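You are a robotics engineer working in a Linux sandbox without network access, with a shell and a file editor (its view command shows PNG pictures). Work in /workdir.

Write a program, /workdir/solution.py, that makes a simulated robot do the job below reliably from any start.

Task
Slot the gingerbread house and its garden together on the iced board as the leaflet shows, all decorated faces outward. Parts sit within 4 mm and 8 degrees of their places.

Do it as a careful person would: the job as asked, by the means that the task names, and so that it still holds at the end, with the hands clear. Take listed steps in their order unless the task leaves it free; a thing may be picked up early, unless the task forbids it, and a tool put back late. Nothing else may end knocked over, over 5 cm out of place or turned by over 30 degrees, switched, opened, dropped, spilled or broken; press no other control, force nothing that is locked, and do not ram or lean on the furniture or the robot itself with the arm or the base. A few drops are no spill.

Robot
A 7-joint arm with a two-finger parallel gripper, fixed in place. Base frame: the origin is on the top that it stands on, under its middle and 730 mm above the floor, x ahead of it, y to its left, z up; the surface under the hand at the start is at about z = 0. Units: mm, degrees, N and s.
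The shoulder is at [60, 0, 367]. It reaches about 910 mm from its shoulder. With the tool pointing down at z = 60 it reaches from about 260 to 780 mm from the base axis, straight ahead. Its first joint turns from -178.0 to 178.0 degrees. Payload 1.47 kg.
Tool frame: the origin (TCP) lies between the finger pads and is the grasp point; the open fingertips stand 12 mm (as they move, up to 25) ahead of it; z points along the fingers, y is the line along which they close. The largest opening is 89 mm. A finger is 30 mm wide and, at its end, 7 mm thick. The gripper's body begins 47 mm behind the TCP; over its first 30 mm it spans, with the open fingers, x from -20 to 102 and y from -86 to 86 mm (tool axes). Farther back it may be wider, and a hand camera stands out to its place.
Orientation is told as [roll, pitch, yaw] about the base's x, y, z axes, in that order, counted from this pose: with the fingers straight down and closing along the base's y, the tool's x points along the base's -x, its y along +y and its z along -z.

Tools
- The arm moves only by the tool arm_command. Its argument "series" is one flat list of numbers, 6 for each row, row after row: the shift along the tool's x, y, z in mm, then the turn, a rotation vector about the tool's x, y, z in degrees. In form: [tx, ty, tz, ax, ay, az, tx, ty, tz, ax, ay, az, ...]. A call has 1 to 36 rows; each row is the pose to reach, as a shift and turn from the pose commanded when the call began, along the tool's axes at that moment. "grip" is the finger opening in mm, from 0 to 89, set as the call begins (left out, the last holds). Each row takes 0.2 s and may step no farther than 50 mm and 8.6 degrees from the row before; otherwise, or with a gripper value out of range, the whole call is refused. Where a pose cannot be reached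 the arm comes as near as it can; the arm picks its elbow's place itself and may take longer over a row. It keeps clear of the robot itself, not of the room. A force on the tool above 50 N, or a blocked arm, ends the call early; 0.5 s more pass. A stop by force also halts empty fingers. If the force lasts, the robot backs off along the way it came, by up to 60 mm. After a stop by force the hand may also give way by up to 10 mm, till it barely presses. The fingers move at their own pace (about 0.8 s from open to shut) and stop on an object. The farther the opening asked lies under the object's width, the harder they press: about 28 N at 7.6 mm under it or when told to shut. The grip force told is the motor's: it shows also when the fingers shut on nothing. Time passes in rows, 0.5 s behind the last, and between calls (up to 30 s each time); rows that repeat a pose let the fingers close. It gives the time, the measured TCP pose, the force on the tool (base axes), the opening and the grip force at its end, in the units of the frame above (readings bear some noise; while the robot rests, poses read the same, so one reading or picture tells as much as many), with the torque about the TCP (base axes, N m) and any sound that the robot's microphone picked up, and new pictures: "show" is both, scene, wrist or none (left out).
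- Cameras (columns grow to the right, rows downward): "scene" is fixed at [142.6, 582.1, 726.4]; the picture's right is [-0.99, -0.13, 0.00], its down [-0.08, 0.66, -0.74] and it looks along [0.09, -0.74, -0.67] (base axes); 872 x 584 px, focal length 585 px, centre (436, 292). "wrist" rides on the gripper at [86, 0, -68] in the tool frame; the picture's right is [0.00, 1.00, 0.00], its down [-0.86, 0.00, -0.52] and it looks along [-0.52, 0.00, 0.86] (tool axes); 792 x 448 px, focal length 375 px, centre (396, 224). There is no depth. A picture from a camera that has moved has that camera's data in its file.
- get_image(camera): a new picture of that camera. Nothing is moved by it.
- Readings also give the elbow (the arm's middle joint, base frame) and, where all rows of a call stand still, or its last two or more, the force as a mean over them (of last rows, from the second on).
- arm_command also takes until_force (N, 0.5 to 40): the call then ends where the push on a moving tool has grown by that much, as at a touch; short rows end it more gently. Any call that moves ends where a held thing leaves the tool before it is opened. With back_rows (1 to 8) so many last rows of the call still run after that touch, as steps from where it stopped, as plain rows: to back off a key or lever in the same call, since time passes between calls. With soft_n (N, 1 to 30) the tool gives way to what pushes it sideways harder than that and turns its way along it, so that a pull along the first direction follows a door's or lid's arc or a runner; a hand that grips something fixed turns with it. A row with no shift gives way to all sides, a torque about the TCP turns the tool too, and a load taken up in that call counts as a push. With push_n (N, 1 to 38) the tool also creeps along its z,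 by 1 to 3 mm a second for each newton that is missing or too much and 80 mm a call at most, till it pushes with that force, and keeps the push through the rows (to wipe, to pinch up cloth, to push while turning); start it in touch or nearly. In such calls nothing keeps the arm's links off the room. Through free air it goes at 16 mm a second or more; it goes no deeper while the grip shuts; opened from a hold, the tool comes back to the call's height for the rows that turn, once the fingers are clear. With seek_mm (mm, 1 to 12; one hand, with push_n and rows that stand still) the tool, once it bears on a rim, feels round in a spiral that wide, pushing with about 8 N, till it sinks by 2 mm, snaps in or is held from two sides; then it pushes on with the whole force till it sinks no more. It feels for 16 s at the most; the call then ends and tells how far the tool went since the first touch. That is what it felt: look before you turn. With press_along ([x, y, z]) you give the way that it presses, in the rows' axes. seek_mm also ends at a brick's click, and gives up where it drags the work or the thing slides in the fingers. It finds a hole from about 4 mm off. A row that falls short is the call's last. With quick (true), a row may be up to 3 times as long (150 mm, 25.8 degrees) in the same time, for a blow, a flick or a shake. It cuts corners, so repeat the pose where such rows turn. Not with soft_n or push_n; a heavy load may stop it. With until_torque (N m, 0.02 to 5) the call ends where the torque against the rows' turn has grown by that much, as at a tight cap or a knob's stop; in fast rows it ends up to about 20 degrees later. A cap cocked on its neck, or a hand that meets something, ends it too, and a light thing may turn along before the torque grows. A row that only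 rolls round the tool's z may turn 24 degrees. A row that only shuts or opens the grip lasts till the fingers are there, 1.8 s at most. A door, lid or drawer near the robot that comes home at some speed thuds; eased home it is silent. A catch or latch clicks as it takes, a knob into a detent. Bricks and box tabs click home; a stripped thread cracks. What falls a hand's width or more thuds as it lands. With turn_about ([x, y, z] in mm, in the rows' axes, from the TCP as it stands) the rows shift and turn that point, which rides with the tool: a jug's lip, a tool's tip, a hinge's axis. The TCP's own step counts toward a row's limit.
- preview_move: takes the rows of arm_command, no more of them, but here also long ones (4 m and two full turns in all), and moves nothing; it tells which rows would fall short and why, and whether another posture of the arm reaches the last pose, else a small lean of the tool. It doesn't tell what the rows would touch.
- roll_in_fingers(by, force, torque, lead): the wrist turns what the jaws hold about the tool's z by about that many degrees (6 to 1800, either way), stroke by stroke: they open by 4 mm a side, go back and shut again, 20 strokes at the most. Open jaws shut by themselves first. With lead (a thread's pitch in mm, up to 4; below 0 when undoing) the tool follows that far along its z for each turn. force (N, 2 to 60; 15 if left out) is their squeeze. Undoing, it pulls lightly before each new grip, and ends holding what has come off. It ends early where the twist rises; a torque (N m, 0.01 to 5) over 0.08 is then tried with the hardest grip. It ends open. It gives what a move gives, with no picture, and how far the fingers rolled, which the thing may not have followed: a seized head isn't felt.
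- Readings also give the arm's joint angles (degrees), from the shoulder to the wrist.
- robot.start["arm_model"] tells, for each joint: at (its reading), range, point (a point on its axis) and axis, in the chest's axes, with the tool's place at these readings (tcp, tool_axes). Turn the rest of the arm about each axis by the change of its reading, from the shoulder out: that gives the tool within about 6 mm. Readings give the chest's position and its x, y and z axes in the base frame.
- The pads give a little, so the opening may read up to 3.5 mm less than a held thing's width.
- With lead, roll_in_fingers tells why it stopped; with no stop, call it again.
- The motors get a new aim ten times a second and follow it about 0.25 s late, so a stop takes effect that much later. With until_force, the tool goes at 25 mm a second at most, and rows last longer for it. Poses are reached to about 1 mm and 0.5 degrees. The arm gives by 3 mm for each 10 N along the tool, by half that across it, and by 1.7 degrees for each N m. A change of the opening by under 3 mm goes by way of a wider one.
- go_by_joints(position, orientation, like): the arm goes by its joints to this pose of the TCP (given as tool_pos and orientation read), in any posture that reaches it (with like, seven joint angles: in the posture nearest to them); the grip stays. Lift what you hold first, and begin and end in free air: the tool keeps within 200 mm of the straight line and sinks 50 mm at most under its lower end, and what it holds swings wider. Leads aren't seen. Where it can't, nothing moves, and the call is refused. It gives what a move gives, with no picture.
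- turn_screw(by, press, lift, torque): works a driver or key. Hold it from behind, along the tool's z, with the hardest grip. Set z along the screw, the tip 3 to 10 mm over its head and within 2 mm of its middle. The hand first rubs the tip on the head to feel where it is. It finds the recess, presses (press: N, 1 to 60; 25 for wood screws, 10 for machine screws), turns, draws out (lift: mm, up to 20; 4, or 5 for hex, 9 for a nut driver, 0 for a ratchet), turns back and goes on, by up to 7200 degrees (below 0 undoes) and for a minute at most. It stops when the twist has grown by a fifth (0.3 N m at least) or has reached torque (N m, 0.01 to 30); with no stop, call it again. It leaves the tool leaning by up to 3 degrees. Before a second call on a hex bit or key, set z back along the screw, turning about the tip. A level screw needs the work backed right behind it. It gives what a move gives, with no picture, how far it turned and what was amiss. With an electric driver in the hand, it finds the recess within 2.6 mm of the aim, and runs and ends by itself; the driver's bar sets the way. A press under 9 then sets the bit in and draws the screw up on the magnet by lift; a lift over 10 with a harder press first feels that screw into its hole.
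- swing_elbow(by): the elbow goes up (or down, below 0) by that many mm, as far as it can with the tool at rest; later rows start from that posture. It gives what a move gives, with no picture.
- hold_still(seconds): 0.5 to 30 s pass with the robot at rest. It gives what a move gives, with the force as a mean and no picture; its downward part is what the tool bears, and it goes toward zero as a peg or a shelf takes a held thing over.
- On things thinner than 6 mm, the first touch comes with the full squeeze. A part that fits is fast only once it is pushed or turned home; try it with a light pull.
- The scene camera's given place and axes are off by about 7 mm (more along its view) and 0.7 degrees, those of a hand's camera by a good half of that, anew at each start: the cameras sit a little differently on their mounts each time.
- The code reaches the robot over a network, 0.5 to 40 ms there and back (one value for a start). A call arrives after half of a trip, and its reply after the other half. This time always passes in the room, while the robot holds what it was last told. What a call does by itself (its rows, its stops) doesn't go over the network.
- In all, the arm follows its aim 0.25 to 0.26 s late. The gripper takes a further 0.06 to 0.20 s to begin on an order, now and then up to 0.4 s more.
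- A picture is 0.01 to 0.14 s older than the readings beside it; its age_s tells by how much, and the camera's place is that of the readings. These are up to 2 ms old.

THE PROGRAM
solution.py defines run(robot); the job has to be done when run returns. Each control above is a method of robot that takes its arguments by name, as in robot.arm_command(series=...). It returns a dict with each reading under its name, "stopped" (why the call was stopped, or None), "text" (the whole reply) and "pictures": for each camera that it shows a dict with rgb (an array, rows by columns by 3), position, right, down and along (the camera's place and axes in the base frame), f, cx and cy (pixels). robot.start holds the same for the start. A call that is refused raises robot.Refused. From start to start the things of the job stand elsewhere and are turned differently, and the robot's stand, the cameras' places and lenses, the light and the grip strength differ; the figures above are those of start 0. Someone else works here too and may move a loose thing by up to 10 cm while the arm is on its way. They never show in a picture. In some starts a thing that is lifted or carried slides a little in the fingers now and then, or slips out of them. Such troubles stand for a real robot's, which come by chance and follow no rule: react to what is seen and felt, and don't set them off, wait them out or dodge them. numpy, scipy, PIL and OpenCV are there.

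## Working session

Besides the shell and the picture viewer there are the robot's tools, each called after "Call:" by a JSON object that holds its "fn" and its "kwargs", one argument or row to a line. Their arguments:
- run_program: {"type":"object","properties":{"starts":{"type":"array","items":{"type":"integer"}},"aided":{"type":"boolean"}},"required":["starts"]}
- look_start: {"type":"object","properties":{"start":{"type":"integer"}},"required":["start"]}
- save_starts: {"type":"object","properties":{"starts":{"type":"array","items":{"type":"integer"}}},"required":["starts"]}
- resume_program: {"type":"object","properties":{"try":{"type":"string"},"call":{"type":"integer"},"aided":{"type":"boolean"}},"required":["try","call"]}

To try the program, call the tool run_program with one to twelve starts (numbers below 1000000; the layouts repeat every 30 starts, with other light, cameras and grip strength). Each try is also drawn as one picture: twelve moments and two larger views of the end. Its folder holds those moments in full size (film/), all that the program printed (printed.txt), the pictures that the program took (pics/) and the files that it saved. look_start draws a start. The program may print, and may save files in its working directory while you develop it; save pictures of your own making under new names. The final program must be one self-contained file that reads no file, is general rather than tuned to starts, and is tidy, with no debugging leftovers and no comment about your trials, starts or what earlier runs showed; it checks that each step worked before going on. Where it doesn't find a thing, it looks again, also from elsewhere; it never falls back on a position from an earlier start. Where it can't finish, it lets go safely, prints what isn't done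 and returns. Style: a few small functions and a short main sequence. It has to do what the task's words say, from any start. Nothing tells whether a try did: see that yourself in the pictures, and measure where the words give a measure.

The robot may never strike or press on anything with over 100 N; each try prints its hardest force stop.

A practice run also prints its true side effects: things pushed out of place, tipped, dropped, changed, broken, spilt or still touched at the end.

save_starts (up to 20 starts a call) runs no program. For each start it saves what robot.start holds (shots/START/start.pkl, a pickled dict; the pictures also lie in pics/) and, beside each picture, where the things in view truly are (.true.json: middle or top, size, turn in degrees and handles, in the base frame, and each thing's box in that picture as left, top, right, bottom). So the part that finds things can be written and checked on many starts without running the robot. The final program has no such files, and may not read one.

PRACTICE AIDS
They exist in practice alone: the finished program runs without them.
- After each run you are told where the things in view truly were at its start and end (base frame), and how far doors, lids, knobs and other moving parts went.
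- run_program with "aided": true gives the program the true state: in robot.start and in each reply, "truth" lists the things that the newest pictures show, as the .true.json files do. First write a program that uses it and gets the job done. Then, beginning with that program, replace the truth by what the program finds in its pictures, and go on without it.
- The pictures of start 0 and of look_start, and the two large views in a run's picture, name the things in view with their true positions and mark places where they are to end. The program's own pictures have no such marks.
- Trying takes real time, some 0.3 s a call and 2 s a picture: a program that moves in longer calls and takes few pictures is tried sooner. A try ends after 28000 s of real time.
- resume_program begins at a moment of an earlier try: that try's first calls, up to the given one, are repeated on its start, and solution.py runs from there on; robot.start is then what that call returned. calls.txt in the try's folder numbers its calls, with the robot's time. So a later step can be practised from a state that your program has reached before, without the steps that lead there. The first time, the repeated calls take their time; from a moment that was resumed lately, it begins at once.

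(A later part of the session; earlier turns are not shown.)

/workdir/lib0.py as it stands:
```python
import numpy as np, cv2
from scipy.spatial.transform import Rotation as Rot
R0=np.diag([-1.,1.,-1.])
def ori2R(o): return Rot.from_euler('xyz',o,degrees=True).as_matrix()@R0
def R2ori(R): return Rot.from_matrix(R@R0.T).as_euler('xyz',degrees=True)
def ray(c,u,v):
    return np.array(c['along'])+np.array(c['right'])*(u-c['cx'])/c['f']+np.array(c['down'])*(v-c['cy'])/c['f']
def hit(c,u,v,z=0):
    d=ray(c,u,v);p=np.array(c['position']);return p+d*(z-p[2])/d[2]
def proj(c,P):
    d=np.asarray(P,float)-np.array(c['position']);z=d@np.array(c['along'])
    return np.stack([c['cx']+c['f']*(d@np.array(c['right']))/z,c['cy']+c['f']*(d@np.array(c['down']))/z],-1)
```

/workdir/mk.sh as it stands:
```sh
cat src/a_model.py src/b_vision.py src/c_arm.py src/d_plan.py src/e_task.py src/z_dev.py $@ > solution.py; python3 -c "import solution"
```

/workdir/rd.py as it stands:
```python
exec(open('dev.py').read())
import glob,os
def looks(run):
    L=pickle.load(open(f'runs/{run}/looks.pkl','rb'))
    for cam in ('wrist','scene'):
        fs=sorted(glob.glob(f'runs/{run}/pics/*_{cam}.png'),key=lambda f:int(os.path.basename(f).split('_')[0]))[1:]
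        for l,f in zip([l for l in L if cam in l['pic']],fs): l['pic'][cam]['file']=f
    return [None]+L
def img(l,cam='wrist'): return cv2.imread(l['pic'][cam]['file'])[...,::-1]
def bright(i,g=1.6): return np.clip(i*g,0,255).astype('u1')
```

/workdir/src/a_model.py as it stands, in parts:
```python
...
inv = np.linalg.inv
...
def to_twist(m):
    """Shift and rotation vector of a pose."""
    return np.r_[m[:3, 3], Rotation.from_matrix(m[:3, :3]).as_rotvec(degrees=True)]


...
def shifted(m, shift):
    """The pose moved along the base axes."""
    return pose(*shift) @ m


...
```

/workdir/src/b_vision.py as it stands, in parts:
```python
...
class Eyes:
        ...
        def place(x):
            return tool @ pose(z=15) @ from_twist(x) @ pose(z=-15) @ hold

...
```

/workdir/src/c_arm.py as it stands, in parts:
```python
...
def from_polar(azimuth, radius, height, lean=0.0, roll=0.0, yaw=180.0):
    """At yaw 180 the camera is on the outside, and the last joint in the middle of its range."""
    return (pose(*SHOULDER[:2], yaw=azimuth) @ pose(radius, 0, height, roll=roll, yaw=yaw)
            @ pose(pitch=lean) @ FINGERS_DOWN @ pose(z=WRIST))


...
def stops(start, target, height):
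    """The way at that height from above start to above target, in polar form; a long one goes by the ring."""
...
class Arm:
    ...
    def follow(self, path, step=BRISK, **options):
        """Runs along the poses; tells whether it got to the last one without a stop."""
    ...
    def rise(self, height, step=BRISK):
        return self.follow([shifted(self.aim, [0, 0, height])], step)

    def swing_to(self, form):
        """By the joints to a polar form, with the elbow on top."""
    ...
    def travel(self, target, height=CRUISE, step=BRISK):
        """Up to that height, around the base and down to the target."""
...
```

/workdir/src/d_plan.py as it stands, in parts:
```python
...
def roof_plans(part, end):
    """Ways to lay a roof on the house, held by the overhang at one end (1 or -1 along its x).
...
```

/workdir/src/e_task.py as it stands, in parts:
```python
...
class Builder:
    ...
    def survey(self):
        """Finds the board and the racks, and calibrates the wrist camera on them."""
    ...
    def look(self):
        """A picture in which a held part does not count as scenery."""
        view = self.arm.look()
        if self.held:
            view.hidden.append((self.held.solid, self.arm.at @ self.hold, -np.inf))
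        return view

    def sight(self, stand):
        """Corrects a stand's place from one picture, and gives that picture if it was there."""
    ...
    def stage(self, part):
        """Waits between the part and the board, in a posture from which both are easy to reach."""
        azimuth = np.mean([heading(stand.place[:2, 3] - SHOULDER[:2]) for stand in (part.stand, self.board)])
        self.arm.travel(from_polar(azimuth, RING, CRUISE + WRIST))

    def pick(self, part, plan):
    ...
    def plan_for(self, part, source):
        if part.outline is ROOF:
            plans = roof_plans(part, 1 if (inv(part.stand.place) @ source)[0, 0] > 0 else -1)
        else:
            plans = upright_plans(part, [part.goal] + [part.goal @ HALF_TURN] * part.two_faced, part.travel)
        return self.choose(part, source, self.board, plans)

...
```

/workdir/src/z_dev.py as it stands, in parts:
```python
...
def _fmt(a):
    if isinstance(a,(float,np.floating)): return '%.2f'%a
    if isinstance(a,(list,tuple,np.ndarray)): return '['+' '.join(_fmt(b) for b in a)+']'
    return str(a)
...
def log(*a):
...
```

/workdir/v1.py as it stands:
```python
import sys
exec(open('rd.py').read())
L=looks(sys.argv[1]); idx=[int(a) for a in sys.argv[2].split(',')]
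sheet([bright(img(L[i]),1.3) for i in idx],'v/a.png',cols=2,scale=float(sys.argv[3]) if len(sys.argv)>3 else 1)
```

```bash
cd /workdir; for s in 0 9 19; do echo == $s; awk '/roof plan/{f=1} f' runs/028_start$s/log.txt | grep -v -E "PREVIEW|  H |sight" | sed -E 's/([0-9]\.[0-9])[0-9]/\1/g; s/ +/ /g; s/-0\.0\b/0/g; s/\b0\.0\b/0/g' | cut -c1-150 | head -50; done; for s in 16 17 26; do tail -3 runs/028_start$s/log.txt; tail -3 runs/028_start$s/calls.txt | cut -c1-400; done
```

```text
== 0
 375.8 c272 #39 right roof plan 0 lean [33.0 0]
 389.1 c281 #40 pinch 7.9/0.7 7.9/0.1 8.0/0 8.0/1.3 7.9/0.1 8.0/0.2 8.0/4.4
 401.4 c294 #40 grasp [-0.2 0.5 0.5 0 -0.3 0] 4.0
 402.1 c295 #41 held true[-1.0 0.4 0] yaw 0 tilt 0 [0.1 -0.4 -0.2 -0.1 -0.1 0] 0.6 F 4.0
 415.1 c298 #42 held true[-0.9 0.7 0.9] yaw -1 tilt 61 [0.3 -0.1 0.1 0.2 0.7 -0.5] 0.1 F 4.1
 426.7 c305 #43 held true[-0.6 1.1 -3.9] yaw 2 tilt 61 [-1.2 -0.4 2.1 -0.4 -2.2 0.4] 0.7 F 4.5
 434.4 c309 #43 hook 0 0 False 4.1 7.2
 441.6 c315 #44 hook 2 0 False 4.1 7.1
 449.0 c321 #45 hook -2 0 False 4.5 7.0
 456.3 c327 #46 hook 4 0 False 4.2 6.2
 463.6 c333 #47 hook 0 2 False 4.3 7.3
 470.9 c339 #48 hook 0 -2 False 4.4 6.7
 478.2 c345 #49 hook 6 0 True 4.7 6.0
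 482.2 c348 #50 feel [0 0] 7 30
 485.4 c351 #50 feel [-0.4 0.3] 6 30
 489.0 c354 #50 feel [0 -0.6] 6 30
 493.0 c357 #50 feel [0.7 0.6] 9 30
 495.6 c360 #50 feel [-1.3 -0.1] 5 30
 499.5 c363 #50 feel [1.2 -0.5] 7 30
 503.2 c366 #50 feel [-0.4 1.1] 8 30
 506.1 c369 #50 feel [-0.8 -1.1] 6 30
 513.9 c372 #50 feel [1.7 0.4] 28 30
 514.6 c373 #51 held true[-1.2 -1.1 -1.8] yaw 1 tilt 45 [0 0 0 0 0 0] 0 F 3.9
 521.6 c378 #52 placed true[-0.2 -0.2 -0.3] yaw 1 tilt 45 0.8
 529.1 c385 #52 left roof plan 0 lean [33.0 0]
 529.1 c387 #52 left roof plan 0 lean [0 0]
 540.8 c396 #53 pinch 8.1/0.1 7.9/1.2 8.1/0.1 7.9/1.1 8.0/0.4 8.3/1.9 8.5/0.5 7.8/0 8.0/4.2
 556.6 c413 #53 grasp [-0.1 0.1 0.4 -0.2 -0.1 0] 4.0
 557.3 c414 #54 held true[0.9 0.2 0] yaw 0 tilt 0 [-1.6 -0.2 -0.3 0 0.5 0] 0.7 F 4.1
 559.6 c416 #55 held true[0.6 -0.2 -0.4] yaw 0 tilt 0 [-1.4 -0.3 -0.4 0 1.2 0.1] 0.6 F 3.9
 569.3 c422 #56 held true[0.8 0.2 -0.3] yaw 0 tilt 1 [-1.4 -0.1 -0.6 -0.2 0.7 0] 0.7 F 4.5
 577.0 c424 #56 feel [0 0] 21 24
 577.7 c425 #57 held true[1.1 -0.3 -0.1] yaw 0 tilt 0 [-1.9 -0.2 1.3 0 0.3 0] 0.8 F 3.9
 582.0 c429 #58 placed true[0.8 0.6 0] yaw 0 tilt 0 0.8
 599.0 c439 #59 pinch 8.2/1.0 8.0/3.5 8.1/0.7 7.8/0 8.0/2.6 7.9/0.2 7.8/0.1 7.8/4.7
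 613.8 c454 #59 grasp [0.7 -0.8 -0.1 0 -0.2 0] 5.0
 614.5 c455 #60 held true[1.2 -0.7 0] yaw -1 tilt 1 [0.2 -0.8 -0.3 -0.3 -0.5 0.1] 1.0 F 3.6
 627.5 c458 #61 held true[1.7 0.3 0.6] yaw -0 tilt 61 [0 -0.1 0 0 0.1 0] 0.2 F 4.2
 640.8 c465 #62 held true[1.0 1.1 -7.7] yaw -5 tilt 61 [0 -0.1 0 0.1 0.4 -0.2] 0.9 F 4.1
 648.5 c469 #62 hook 0 0 False 4.2 6.6
 655.7 c475 #63 hook 2 0 False 4.4 6.9
 663.0 c481 #64 hook -2 0 False 4.5 6.5
 670.2 c487 #65 hook 4 0 False 4.4 7.0
 677.5 c493 #66 hook 0 2 False 4.8 7.5
 684.7 c499 #67 hook 0 -2 False 4.7 6.6
 692.0 c505 #68 hook 6 0 False 4.5 6.5
 699.2 c511 #69 hook 2 2 False 4.3 7.1
 706.5 c517 #70 hook 2 -2 False 4.7 7.0
 713.9 c523 #71 hook -2 2 False 4.0 6.1
 721.2 c529 #72 hook -2 -2 False 4.2 6.5
== 9
 427.0 c302 #39 right roof plan 0 lean [33.0 0]
 437.7 c309 #40 pinch 8.0/0.7 7.8/3.0 7.9/0.5 8.0/2.8 8.1/3.2 8.2/0.5 8.1/0 8.1/4.4
 452.4 c324 #40 grasp [0.2 -0.5 0 -0.1 0 0] 4.8
 453.1 c325 #41 held true[-0.3 0.2 0] yaw 0 tilt 1 [0.5 -1.0 -0.8 -0.5 10.6 2.0] 0.6 F 4.7
 466.1 c328 #42 held true[-0.5 -0.2 0.2] yaw 0 tilt 62 [0 0 -0.1 0 -0.6 0] 0.9 F 4.3
 479.6 c335 #43 held true[-1.0 0.7 7.5] yaw -6 tilt 60 [0.1 0 -0.2 -0.5 6.6 0.3] 0.9 F 4.8
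 487.4 c339 #43 hook 0 0 True 4.6 4.6
 491.4 c342 #44 feel [0 0] 8 30
 494.3 c345 #44 feel [-0.4 0.3] 6 30
 502.0 c348 #44 feel [0 -0.6] 27 30
 502.8 c349 #45 held true[-0.2 -0.7 -0.1] yaw 1 tilt 45 [0 0 0 0 0 0] 0 F 4.1
 509.8 c354 #46 placed true[-1.5 -0.7 0.6] yaw 1 tilt 45 0.5
 516.5 c362 #46 left roof plan 0 lean [33.0 0]
 516.5 c425 #46 left roof plan 0 lean [33.0 0]
 516.5 c427 #46 left roof plan 0 lean [15.0 0]
 531.7 c434 #47 pinch 7.9/0.8 8.1/0.1 7.9/0 7.8/4.2
 538.2 c441 #47 grasp [0.1 0.3 -1.0 0.1 0.2 0] 3.9
 539.0 c442 #48 held true[-0.3 -0.1 0] yaw 0 tilt 0 [-5.5 -0.5 4.7 -1.2 1.1 -0.2] 0.5 F 4.3
 541.2 c444 #49 held true[0.5 -0.1 0.5] yaw 0 tilt 0 [-2.4 -0.1 3.3 0 1.2 0] 0.8 F 4.4
 546.0 c448 #50 held true[0.8 0.3 0.1] yaw 0 tilt 0 [-2.3 0.2 -0.7 0 0 0] 0.9 F 4.4
 553.9 c450 #50 feel [0 0] 22 24
 554.6 c451 #51 held true[0.2 0.6 0] yaw 0 tilt 0 [-3.2 0 0 -1.2 0 -0.2] 0.8 F 4.1
 559.5 c455 #52 placed true[0.5 0.5 0] yaw 0 tilt 0 0.8
 572.6 c463 #53 pinch 8.1/0.1 8.2/3.2 8.1/0.1 7.9/0.1 7.8/4.5
 580.8 c472 #53 grasp [-0.1 0 0 0 0 0] 4.2
 581.5 c473 #54 held true[0.1 0.6 0] yaw 0 tilt 0 [0 1.0 0 -0.3 0 0] 0.4 F 4.2
 594.6 c476 #55 held true[-0.5 0.5 -0.7] yaw -1 tilt 62 [0 0.3 0 -0.1 0 0] 1.0 F 4.5
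 610.7 c483 #56 held true[-0.6 0.2 -4.4] yaw 2 tilt 61 [0 0.3 0 -0.5 -0.1 0.6] 1.0 F 3.8
 618.5 c487 #56 hook 0 0 False 3.9 7.0
 625.9 c493 #57 hook 2 0 False 4.0 7.8
 633.2 c499 #58 hook -2 0 False 3.8 7.4
 640.5 c505 #59 hook 4 0 False 3.9 7.3
 647.8 c511 #60 hook 0 2 False 4.8 6.7
 655.1 c517 #61 hook 0 -2 False 4.4 6.9
 662.6 c523 #62 hook 6 0 False 4.4 6.7
 669.9 c529 #63 hook 2 2 False 4.2 7.2
 677.2 c535 #64 hook 2 -2 False 4.3 6.9
 684.5 c541 #65 hook -2 2 False 4.4 7.1
 691.9 c547 #66 hook -2 -2 False 4.3 7.1
 699.4 c553 #67 hook 8 0 False 4.8 6.8
 708.2 c559 #68 hook 4 2 True 4.8 5.8
 711.5 c562 #69 feel [0 0] 3 30
 715.0 c565 #69 feel [-0.4 0.3] 4 30
 717.9 c568 #69 feel [0 -0.6] 3 30
 721.3 c571 #69 feel [0.7 0.6] 4 30
 724.5 c574 #69 feel [-1.3 -0.1] 3 30
 727.5 c577 #69 feel [1.2 -0.5] 3 30
 730.8 c580 #69 feel [-0.4 1.1] 4 30
 734.0 c583 #69 feel [-0.8 -1.1] 3 30
 737.0 c586 #69 feel [1.7 0.4] 4 30
== 19
 386.2 c267 #39 right roof plan 0 lean [33.0 0]
 397.1 c274 #40 pinch 8.8/0.1 8.1/0.6 8.0/0.1 7.9/3.8 7.8/0.9 7.9/2.0 8.1/0 7.9/0.1 8.2/4.8
 413.7 c291 #40 grasp [-0.1 0.3 0.4 0 0.2 0] 4.8
 414.4 c292 #41 held true[-0.5 0.5 0] yaw -0 tilt 0 [0 -0.1 0 0 0.1 -0.1] 0.7 F 4.6
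 427.5 c295 #42 held true[-1.1 0.2 1.1] yaw 0 tilt 61 [0.1 -0.2 0.1 0 0.1 -0.2] 0.5 F 4.0
 439.9 c302 #43 held true[-0.2 0.7 -4.2] yaw 3 tilt 61 [-1.7 -0.4 3.4 -0.3 -1.6 0.3] 1.0 F 4.6
 447.8 c306 #43 hook 0 0 False 4.6 7.7
 455.2 c312 #44 hook 2 0 False 4.4 7.3
 462.6 c318 #45 hook -2 0 False 4.8 8.0
 470.0 c324 #46 hook 4 0 False 4.5 7.2
 477.4 c330 #47 hook 0 2 False 5.0 7.4
 484.9 c336 #48 hook 0 -2 False 4.7 6.9
 492.6 c342 #49 hook 6 0 False 4.5 7.4
 499.9 c348 #50 hook 2 2 False 4.9 6.8
 507.5 c354 #51 hook 2 -2 False 4.7 7.1
 514.9 c360 #52 hook -2 2 True 4.6 6.1
 517.8 c363 #53 feel [0 0] 1 30
 520.5 c366 #53 feel [-0.4 0.3] 1 30
 523.4 c369 #53 feel [0 -0.6] 2 30
 526.3 c372 #53 feel [0.7 0.6] 2 30
 529.5 c375 #53 feel [-1.3 -0.1] 3 30
 532.7 c378 #53 feel [1.2 -0.5] 3 30
 535.5 c381 #53 feel [-0.4 1.1] 2 30
 538.7 c384 #53 feel [-0.8 -1.1] 3 30
 541.9 c387 #53 feel [1.7 0.4] 3 30
 545.0 c390 #53 feel [-1.8 0.5] 3 30
 548.4 c393 #53 feel [0.8 -1.3] 3 30
 551.7 c396 #53 feel [0.6 1.4] 3 30
 554.7 c399 #53 feel [-1.9 -0.8] 3 30
 557.7 c402 #53 feel [2.3 -0.3] 2 30
 560.6 c405 #53 feel [-1.4 1.4] 2 30
 563.8 c408 #53 feel [-0.3 -1.8] 3 30
 566.8 c411 #53 feel [2.0 1.2] 3 30
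 570.0 c414 #53 feel [-2.7 0] 4 30
 573.3 c417 #53 feel [1.9 -1.4] 3 30
 576.2 c420 #53 feel [-0.1 2.0] 3 30
 579.5 c423 #53 feel [-1.8 -1.6] 4 30
 582.9 c426 #53 feel [3.0 0.2] 3 30
 586.2 c429 #53 feel [-2.5 1.2] 3 30
 589.5 c432 #53 feel [0.7 -2.1] 4 30
 592.6 c435 #53 feel [1.6 1.9] 3 30
 595.8 c438 #53 feel [0 0] 3 30
 599.1 c441 #53 feel [0.6 -0.2] 4 30
 602.0 c444 #53 feel [-0.3 0.6] 3 30
 605.3 c447 #53 feel [-0.3 -0.7] 4 30
 608.3 c450 #53 feel [1.1 0.4] 2 30
 611.6 c453 #53 feel [-1.4 0.2] 4 30
 614.9 c456 #53 feel [0.8 -0.9] 4 30
 618.2 c459 #53 feel [0.2 1.2] 3 30
 621.5 c462 #53 feel [-1.4 -0.8] 4 30
 112.6 c85 #15   placed true[-1.4 -0.6 0.5] yaw 0 tilt 0 1.00
 115.0 c89 #15 right wall plan 0 lean [-10.00 0.00]
 123.6 c95 #16   sight large rack 0.88 [-0.64 -0.39 -0.10]
95 123.6 s arm_command
96 124.5 s arm_command
97 127.9 s arm_command
 247.6 c180 #27   placed true[-1.5 -0.2 0.0] yaw 0 tilt 0 0.98
 254.2 c186 #27 door gable plan 0 lean [-0.00 0.00]
 260.1 c190 #28   sight large rack 0.92 [-0.07 -0.38 -0.19]
190 260.1 s arm_command
191 261.8 s arm_command
192 266.0 s arm_command
 123.0 c87 #15   placed true[0.3 -1.0 0.5] yaw 1 tilt 0 0.99
 130.0 c93 #15 right wall plan 0 lean [-0.00 0.00]
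 137.7 c99 #16   sight large rack 0.92 [1.14 0.04 -0.28]
99 137.7 s arm_command
100 138.8 s arm_command
101 142.1 s arm_command
```

```bash
cd /workdir; for s in 0 9 19; do echo == $s; grep -E "hook|  H " runs/028_start$s/log.txt | sed -E 's/([0-9]\.[0-9])[0-9]/\1/g; s/ +/ /g; s/-0\.0\b/0/g; s/\b0\.0\b/0/g' | cut -d' ' -f4- | paste - - | head -22; done; python3 v1.py 028_start0 43,62,44,50 0.8
```

```text
== 0
#43 hook 0 0 False 4.1 7.2	#44 H true[-0.6 -5.5 -4.1] yaw 5 tilt 53
#44 hook 2 0 False 4.1 7.1	#45 H true[-1.0 -5.0 -2.6] yaw 4 tilt 53
#45 hook -2 0 False 4.5 7.0	#46 H true[-1.0 -5.1 -8.9] yaw 8 tilt 54
#46 hook 4 0 False 4.2 6.2	#47 H true[-1.6 -4.2 -1.3] yaw 2 tilt 53
#47 hook 0 2 False 4.3 7.3	#48 H true[-1.1 -5.2 -5.9] yaw 7 tilt 53
#48 hook 0 -2 False 4.4 6.7	#49 H true[-1.1 -4.3 -8.2] yaw 7 tilt 53
#49 hook 6 0 True 4.7 6.0	#50 H true[-1.2 -3.9 -1.4] yaw 2 tilt 53
#62 hook 0 0 False 4.2 6.6	#63 H true[0.7 -5.5 -7.9] yaw -8 tilt 54
#63 hook 2 0 False 4.4 6.9	#64 H true[1.4 -4.8 -7.5] yaw -8 tilt 53
#64 hook -2 0 False 4.5 6.5	#65 H true[-0.3 -4.5 -13.8] yaw -12 tilt 55
#65 hook 4 0 False 4.4 7.0	#66 H true[1.4 -5.2 -9.2] yaw -9 tilt 54
#66 hook 0 2 False 4.8 7.5	#67 H true[-0.1 -5.6 -15.1] yaw -13 tilt 55
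#67 hook 0 -2 False 4.7 6.6	#68 H true[-0.1 -4.5 -16.3] yaw -14 tilt 55
#68 hook 6 0 False 4.5 6.5	#69 H true[1.4 -5.6 -9.6] yaw -10 tilt 54
#69 hook 2 2 False 4.3 7.1	#70 H true[-0.1 -5.1 -16.2] yaw -14 tilt 55
#70 hook 2 -2 False 4.7 7.0	#71 H true[-0.8 -6.2 -18.7] yaw -16 tilt 56
#71 hook -2 2 False 4.0 6.1	#72 H true[-4.1 -5.5 -26.1] yaw -21 tilt 58
#72 hook -2 -2 False 4.2 6.5	#73 H true[-4.2 -4.5 -28.2] yaw -22 tilt 59
#73 hook 8 0 False 4.9 6.8	#74 H true[-0.9 -5.7 -19.0] yaw -17 tilt 56
#74 hook 4 2 True 4.5 5.8	#75 H true[-3.7 -5.1 -26.4] yaw -21 tilt 59
== 9
#43 hook 0 0 True 4.6 4.6	#44 H true[-0.7 -0.1 0.1] yaw -1 tilt 51
#56 hook 0 0 False 3.9 7.0	#57 H true[-0.4 -4.9 -4.5] yaw 5 tilt 53
#57 hook 2 0 False 4.0 7.8	#58 H true[-1.0 -5.5 -3.6] yaw 4 tilt 53
#58 hook -2 0 False 3.8 7.4	#59 H true[-0.5 -5.1 -8.4] yaw 8 tilt 54
#59 hook 4 0 False 3.9 7.3	#60 H true[-1.9 -4.8 -2.9] yaw 4 tilt 53
#60 hook 0 2 False 4.8 6.7	#61 H true[-1.1 -5.3 -8.5] yaw 8 tilt 54
#61 hook 0 -2 False 4.4 6.9	#62 H true[-0.4 -5.5 -9.6] yaw 8 tilt 54
#62 hook 6 0 False 4.4 6.7	#63 H true[-2.7 -4.6 -2.5] yaw 4 tilt 53
#63 hook 2 2 False 4.2 7.2	#64 H true[-0.9 -5.9 -9.3] yaw 8 tilt 53
#64 hook 2 -2 False 4.3 6.9	#65 H true[-1.1 -4.9 -9.8] yaw 9 tilt 54
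#65 hook -2 2 False 4.4 7.1	#66 H true[0.5 -5.7 -18.1] yaw 14 tilt 55
#66 hook -2 -2 False 4.3 7.1	#67 H true[1.1 -5.5 -20.6] yaw 16 tilt 56
#67 hook 8 0 False 4.8 6.8	#68 H true[-2.2 -5.3 -9.3] yaw 9 tilt 54
#68 hook 4 2 True 4.8 5.8	#69 H true[-0.5 -4.7 -16.6] yaw 13 tilt 55
== 19
#43 hook 0 0 False 4.6 7.7	#44 H true[-0.7 -5.3 -5.5] yaw 6 tilt 53
#44 hook 2 0 False 4.4 7.3	#45 H true[-0.8 -4.5 -4.1] yaw 5 tilt 53
#45 hook -2 0 False 4.8 8.0	#46 H true[0.5 -4.9 -11.5] yaw 10 tilt 54
#46 hook 4 0 False 4.5 7.2	#47 H true[-0.7 -5.0 -5.7] yaw 6 tilt 53
#47 hook 0 2 False 5.0 7.4	#48 H true[1.0 -5.4 -19.0] yaw 15 tilt 56
#48 hook 0 -2 False 4.7 6.9	#49 H true[1.9 -5.4 -19.3] yaw 14 tilt 56
#49 hook 6 0 False 4.5 7.4	#50 H true[-0.8 -5.1 -13.5] yaw 12 tilt 55
#50 hook 2 2 False 4.9 6.8	#51 H true[1.1 -5.3 -20.1] yaw 15 tilt 56
#51 hook 2 -2 False 4.7 7.1	#52 H true[2.4 -5.0 -22.1] yaw 17 tilt 57
#52 hook -2 2 True 4.6 6.1	#53 H true[5.2 -4.1 -29.7] yaw 21 tilt 59
```

View /workdir/v/a.png

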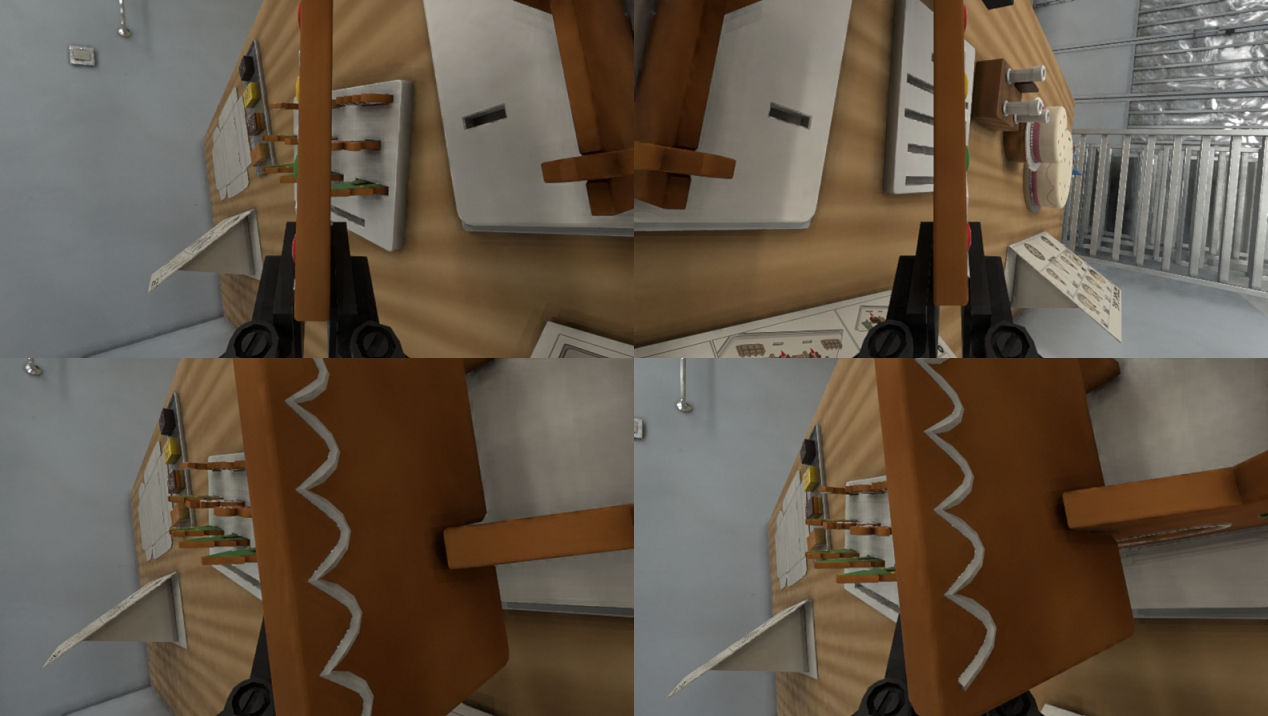

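```bash
cd /workdir; ls runs/028_start17 runs/028_start17/film; cat runs/028_start17/printed.txt | tail -3; git -C . log 2>/dev/null | head -3; grep -n "until_force" src_old/*.py | head; grep -n "met something\|until_force" runs/025_start0/solution.py 2>/dev/null
```

```text
runs/028_start17:
calls.txt
film
film.png
log.txt
looks.pkl
pics
printed.txt
solution.py
states.pkl

runs/028_start17/film:
00_0s.png
01_16s.png
02_37s.png
03_56s.png
04_73s.png
05_90s.png
06_119s.png
07_141s.png
08_166s.png
09_196s.png
10_230s.png
11_266s.png
Not finished: the fingers met something above the door gable
cpu 14 clock 266.0 last:  260.1 c190 #28   sight large rack 0.92 [-0.07 -0.38 -0.19]
src_old/e_task.py:84:        if not arm.move(target, 5, until_force=3):
src_old/e_task.py:112:        arm.move(tool(travel + 12), 5, until_force=3)
src_old/e_task.py:113:        arm.move(tool(travel + 3), 5, until_force=3)
src_old/e_task.py:115:        arm.move(tool(-2), 1.5, until_force=2.5)
src_old/e_task.py:124:            arm.move(arm.at @ pose(z=-55), 5, until_force=3)
src_old/x_cap.py:29:        if not arm.move(t,8,until_force=4): log('blocked',x,z,phi); arm.move(shifted(arm.at,[0,0,70])); continue
src_old/x_cap.py:35:            arm.move(t,4,until_force=3); arm.grip(OPEN); arm.move(t)
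src_old/x_cap.py:39:    arm.move(shifted(t,[0,0,70]),20); arm.move(t,8,until_force=4); arm.settle(t)
src_old/x_grip.py:12:        if arm.move(t,8,until_force=4):
728:        if not arm.follow([target], 5, until_force=3.5):
729:            raise Trouble(f"the fingers met something above the {part.name}")
747:        arm.follow([tool(0, 0, gap)], 5, until_force=3)
750:            if arm.follow([tool(x, y, max(gap - 8, 3))], 0.6, until_force=2):
751:                arm.follow([tool(x, y, 2)], 2, until_force=3) and arm.follow([tool(x, y, -1)], 0.6, until_force=2.5)
772:            done = arm.follow(tools()[1:2], 5, until_force=3)
775:                done = arm.follow([tool], 2, until_force=3)
787:            arm.follow([arm.aim @ pose(z=-60)], 5, until_force=4)
```

```bash
cd /workdir; diff <(sed -n '/^class Arm/,/^# ------/p' runs/025_start0/solution.py) <(sed -n '/^class Arm/,/^# ------/p' runs/028_start0/solution.py); python3 - <<'E'
import cv2,numpy as np
a=[cv2.imread(f) for f in ('runs/028_start17/film/11_266s.png','runs/028_start26/film/11_142s.png')]
print(a[0].shape)
cv2.imwrite('v/a.png',np.hstack(a))
E
grep -E "sight|grasp" runs/028_start26/log.txt | tail; grep grasp runs/025*/log.txt runs/028*/log.txt | awk '{print $5,$6,$7}' | tr -d '[' | awk '{a+=$3;b+=$3*$3;n++; if($3>m)m=$3; if($3<l)l=$3} END{print a/n,sqrt(b/n),l,m,n}'
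```

```text
21c21
<         path = [p for a, b in zip([self.aim, *path], path) for p in line(a, b, step)]
---
>         path = spaced([self.aim, *path], step)
34c34
<         target = from_polar(*form)
---
>         target, last_joint = from_polar(*form), np.clip(180 - form[5] - form[4] / 2, -170, 170)
38c38
<                                               like=[form[0], 0, 0, 120, 0, 60, np.clip(180 - form[5], -170, 170)]))
---
>                                               like=[form[0], 0, 0, 120, 0, 60, last_joint]))
43c43
<     def travel(self, target, height=CRUISE, turn=0, step=BRISK):
---
>     def travel(self, target, height=CRUISE, step=BRISK):
45c45
<         first, *forms = stops(self.aim, target, height, turn)
---
>         first, *forms = stops(self.aim, target, height)
52c52
<     def reaches(self, path, height=CRUISE, turn=0):
---
>     def reaches(self, path, height=CRUISE):
54c54
<         forms = stops(self.aim, path[0], height, turn)
---
>         forms = stops(self.aim, path[0], height)
67c67,68
<         return self.note(self.robot.arm_command(series=[0.0] * 6))["grip_force"]
---
>         """The grip force, as the mean of two readings."""
>         return (self.reply["grip_force"] + self.note(self.robot.arm_command(series=[0.0] * 6))["grip_force"]) / 2
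76c77
<         for attempt in range(50):
---
>         for attempt in range(90):
79c80
<             enough = force * (1 - attempt / 80)
---
>             enough = force * (1 - attempt / 300)
83c84
<             if reply["grip_force"] > enough and reply["grip_force"] + self.squeeze() > 2 * enough:
---
>             if reply["grip_force"] > enough and self.squeeze() > enough:
(400, 640, 3)
  76.5 c53 #10   sight large rack 0.93 [-0.10 0.14 0.04]
  90.4 c65 #10   grasp [-0.39 1.08 0.87 0.06 0.00 -0.12] 3.10
  91.1 c66 #11   sight large rack 0.90 [-0.47 -0.40 0.35]
  93.3 c68 #12   sight large rack 0.93 [-0.19 0.02 -0.02]
 103.4 c74 #13   sight board 0.99 [-0.18 0.37 -0.01]
 118.8 c83 #14   sight board 1.00 [-0.09 -0.42 0.01]
 123.0 c87 #15   sight board 0.87 [-0.09 0.36 -0.12]
 137.7 c99 #16   sight large rack 0.92 [1.14 0.04 -0.28]
0.142632 0.567202 -1.26 1.18 57
```

View /workdir/v/a.png

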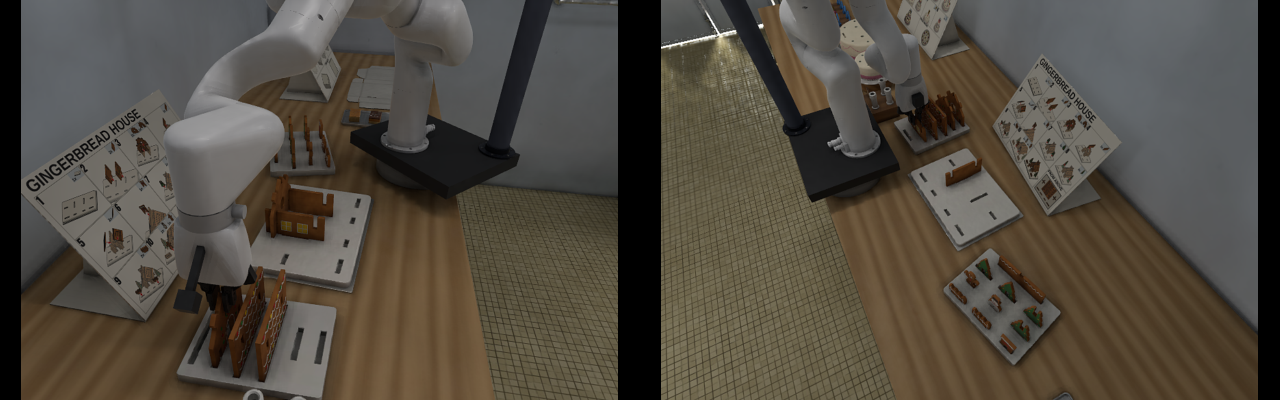

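```bash
cd /workdir; diff <(sed -n '/    def pick/,/    def /p' runs/025_start0/solution.py) <(sed -n '/    def pick/,/    def /p' runs/028_start0/solution.py); diff <(sed -n '/^def upright_plans/,/^def roof/p' runs/025_start0/solution.py) <(sed -n '/^def upright_plans/,/^def roof/p' runs/028_start0/solution.py); sed -n '52,56p' runs/028_start26/calls.txt; sed -n '76,84p' runs/028_start26/calls.txt; grep -B1 -A2 "right wall plan" runs/025_start26/log.txt; cat kin.py; cat src/x_photo.py
```

```text
22c22
<     def lower(self, part, seat, plan):
---
>     def feel_in(self, tools, across):
3c3
<     ways = [pose(z=16)], [pose(z=travel + 50), pose(z=travel + 3), pose()]
---
>     ways = [pose(z=16)], [pose(z=travel + 50), pose(z=travel + 3), pose(z=-1)]
52 75.7 s arm_command
53 76.5 s arm_command
54 77.3 s arm_command
55 80.6 s arm_command
56 81.5 s arm_command
76 108.5 s arm_command
77 109.2 s arm_command
78 110.0 s arm_command
79 112.3 s arm_command
80 113.0 s arm_command
81 113.7 s arm_command
82 118.0 s arm_command
83 118.8 s arm_command
84 119.8 s arm_command
 143.9 c108 #15   placed true[-0.1 -0.6 0.5] yaw 0 tilt 0 0.98
 150.8 c114 #15 right wall plan 0 lean [-0.00 0.00] 0.00
 158.8 c120 #16   sight large rack 0.92 [0.44 0.64 -0.33]
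 164.1 c123 #16   pinch 9.6/0.1 8.4/0.1 7.9/0.6 8.1/0.1 8.0/0.2 8.1/3.0
import numpy as np, pickle
from scipy.spatial.transform import Rotation as Rot
from lib0 import *
def rotm(a,t):
    K=np.array([[0,-a[2],a[1]],[a[2],0,-a[0]],[-a[1],a[0],0]]);return np.eye(3)+np.sin(t)*K+(1-np.cos(t))*K@K
class Kin:
    def __init__(s,start):
        m=start['arm_model'];s.at=np.array(m['at']);s.lim=np.array(m['range']);c=np.array(start['chest position'])
        s.pt=np.array(m['point'])+c;s.ax=np.array(m['axis']);s.ax/=np.linalg.norm(s.ax,axis=1)[:,None];s.tcp=np.array(m['tcp'])+c;s.R=np.array(m['tool_axes']).T
    def fk(s,q):
        R=np.eye(3);t=np.zeros(3);P=[];A=[]
        for i in range(7):
            P.append(R@s.pt[i]+t);A.append(R@s.ax[i])
            r=rotm(s.ax[i],np.radians(q[i]-s.at[i]));t=t+R@(s.pt[i]-r@s.pt[i]);R=R@r
        return R@s.tcp+t,R@s.R,np.array(P),np.array(A)
    def ik(s,p,R,q0,n=100):
        q=np.array(q0,float)
        for _ in range(n):
            pp,RR,P,A=s.fk(q);e=np.r_[p-pp,200*Rot.from_matrix(R@RR.T).as_rotvec()]
            if np.linalg.norm(e)<.05: break
            J=np.vstack([np.cross(A,pp-P).T,200*A.T]);dq=np.degrees(J.T@np.linalg.solve(J@J.T+100*np.eye(6),e))
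            q=np.clip(q+dq*min(1,15/abs(dq).max()),s.lim[:,0]+1,s.lim[:,1]-1)
        return q,np.linalg.norm(e)
if __name__=='__main__':
    k=Kin(pickle.load(open('shots/0/start.pkl','rb')))
    np.set_printoptions(precision=1,suppress=True,linewidth=150)
    for q in ([0,0,0,0,0,0,0],[0,0,0,90,0,0,0],[0,0,0,181,0,0,0],[2.4,-77.3,-92.1,180.8,-93.0,67.5,3.4],[95.0,-17.4,-42.7,117.1,-12.1,76.1,146.7]):
        p,R,P,A=k.fk(q);print(q,p,R2ori(R),'elbow',P[3],'wrist',P[4])
    for r in (115,150,250,400,500):
      for z in (80,200,320):
        q,e=k.ik(np.array([60+r,0,z]),ori2R([0,0,90]),[-30,-20,30,150,-160,-30,-90]);print(r,z,q,round(e,2),k.fk(q)[2][3:5].ravel())

def _run(robot):
    b=Builder(robot); arm=b.arm; b.survey(); arm.grip(89)
    def shoot(place,x,z,side,d=185):
        # camera on the +y (side=1) or -y side of the part
        t=place@pose(x,0,z,yaw=90*side)@pose(d*np.sin(np.radians(61)),0,d*np.cos(np.radians(61)))@pose(yaw=180)@pose(pitch=-30)@FINGERS_DOWN@pose(-86,0,68)
        ok=arm.travel(t); b.look(); log('shot',ok,t[:3,3])
    r=b.parts[5]; 
    for x in (-45,45): shoot(r.stand.place@r.seat,x,68,1)
    g=b.parts[2]
    for x in (-40,40): shoot(g.stand.place@g.seat,x,95,-1)
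```

```bash
cd /workdir; cat > src/x_droop.py <<'E'

def _run(robot):
    b=Builder(robot); arm=b.arm; b.survey()
    # descents
    for part in (b.parts[1],b.parts[3]):
        b.stage(part); plan=b.plan_for(part,part.stand.place@part.seat)
        if not plan: continue
        t=part.stand.place@part.seat@plan.grasp
        arm.travel(shifted(t,[0,0,100])); b.sight(part.stand); t=part.stand.place@part.seat@plan.grasp
        for i in range(5):
            arm.follow([shifted(t,[0,0,70])]); f0=arm.reply['contact_force']; c=arm.reply['clock']
            ok=arm.follow([t],5,until_force=3.5)
            log('descent',ok,arm.reply['clock']-c,to_twist(inv(t)@arm.at),f0,arm.reply['contact_force'],arm.reply['stopped'])
        arm.rise(100)
    part=b.parts[5]; b.stage(part); source=part.stand.place@part.seat
    for p in b.parts[:5]: p.stand,p.old=None,p.stand
    plan=next(roof_plans(part,1 if part.seat[0,0]>0 else -1))
    for p in b.parts[:5]: p.stand=p.old
    b.pick(part,plan)
    def see(tag):
        b.look(); log('  S',part,arm.at@b.hold,tag,arm.reply['joint angles'],arm.reply['grip_force'])
    tools=[b.board.place@plan.seat@p@inv(b.hold) for p in plan.way_in]
    first,*forms=stops(arm.aim,tools[0],plan.height)
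    arm.follow([from_polar(*first)],plan.step); see('first')
    for f in forms:
        arm.swing_to(f); see(_fmt(np.round(f)))
    arm.follow([tools[0]],plan.step); see('hover')
    for i in range(3):
        robot.hold_still(seconds=3); see('wait')
    for k in (1,2,3):
        arm.follow([shifted(tools[k],[0,0,40])],5); see('k%d'%k)
        for i in range(2):
            robot.hold_still(seconds=3); see('wait')
        for i in range(2):
            arm.follow([shifted(tools[k],[0,0,30]),shifted(tools[k],[0,0,40])],3); see('moved')
E
sh mk.sh src/x_droop.py
```

```text
(no output)
```

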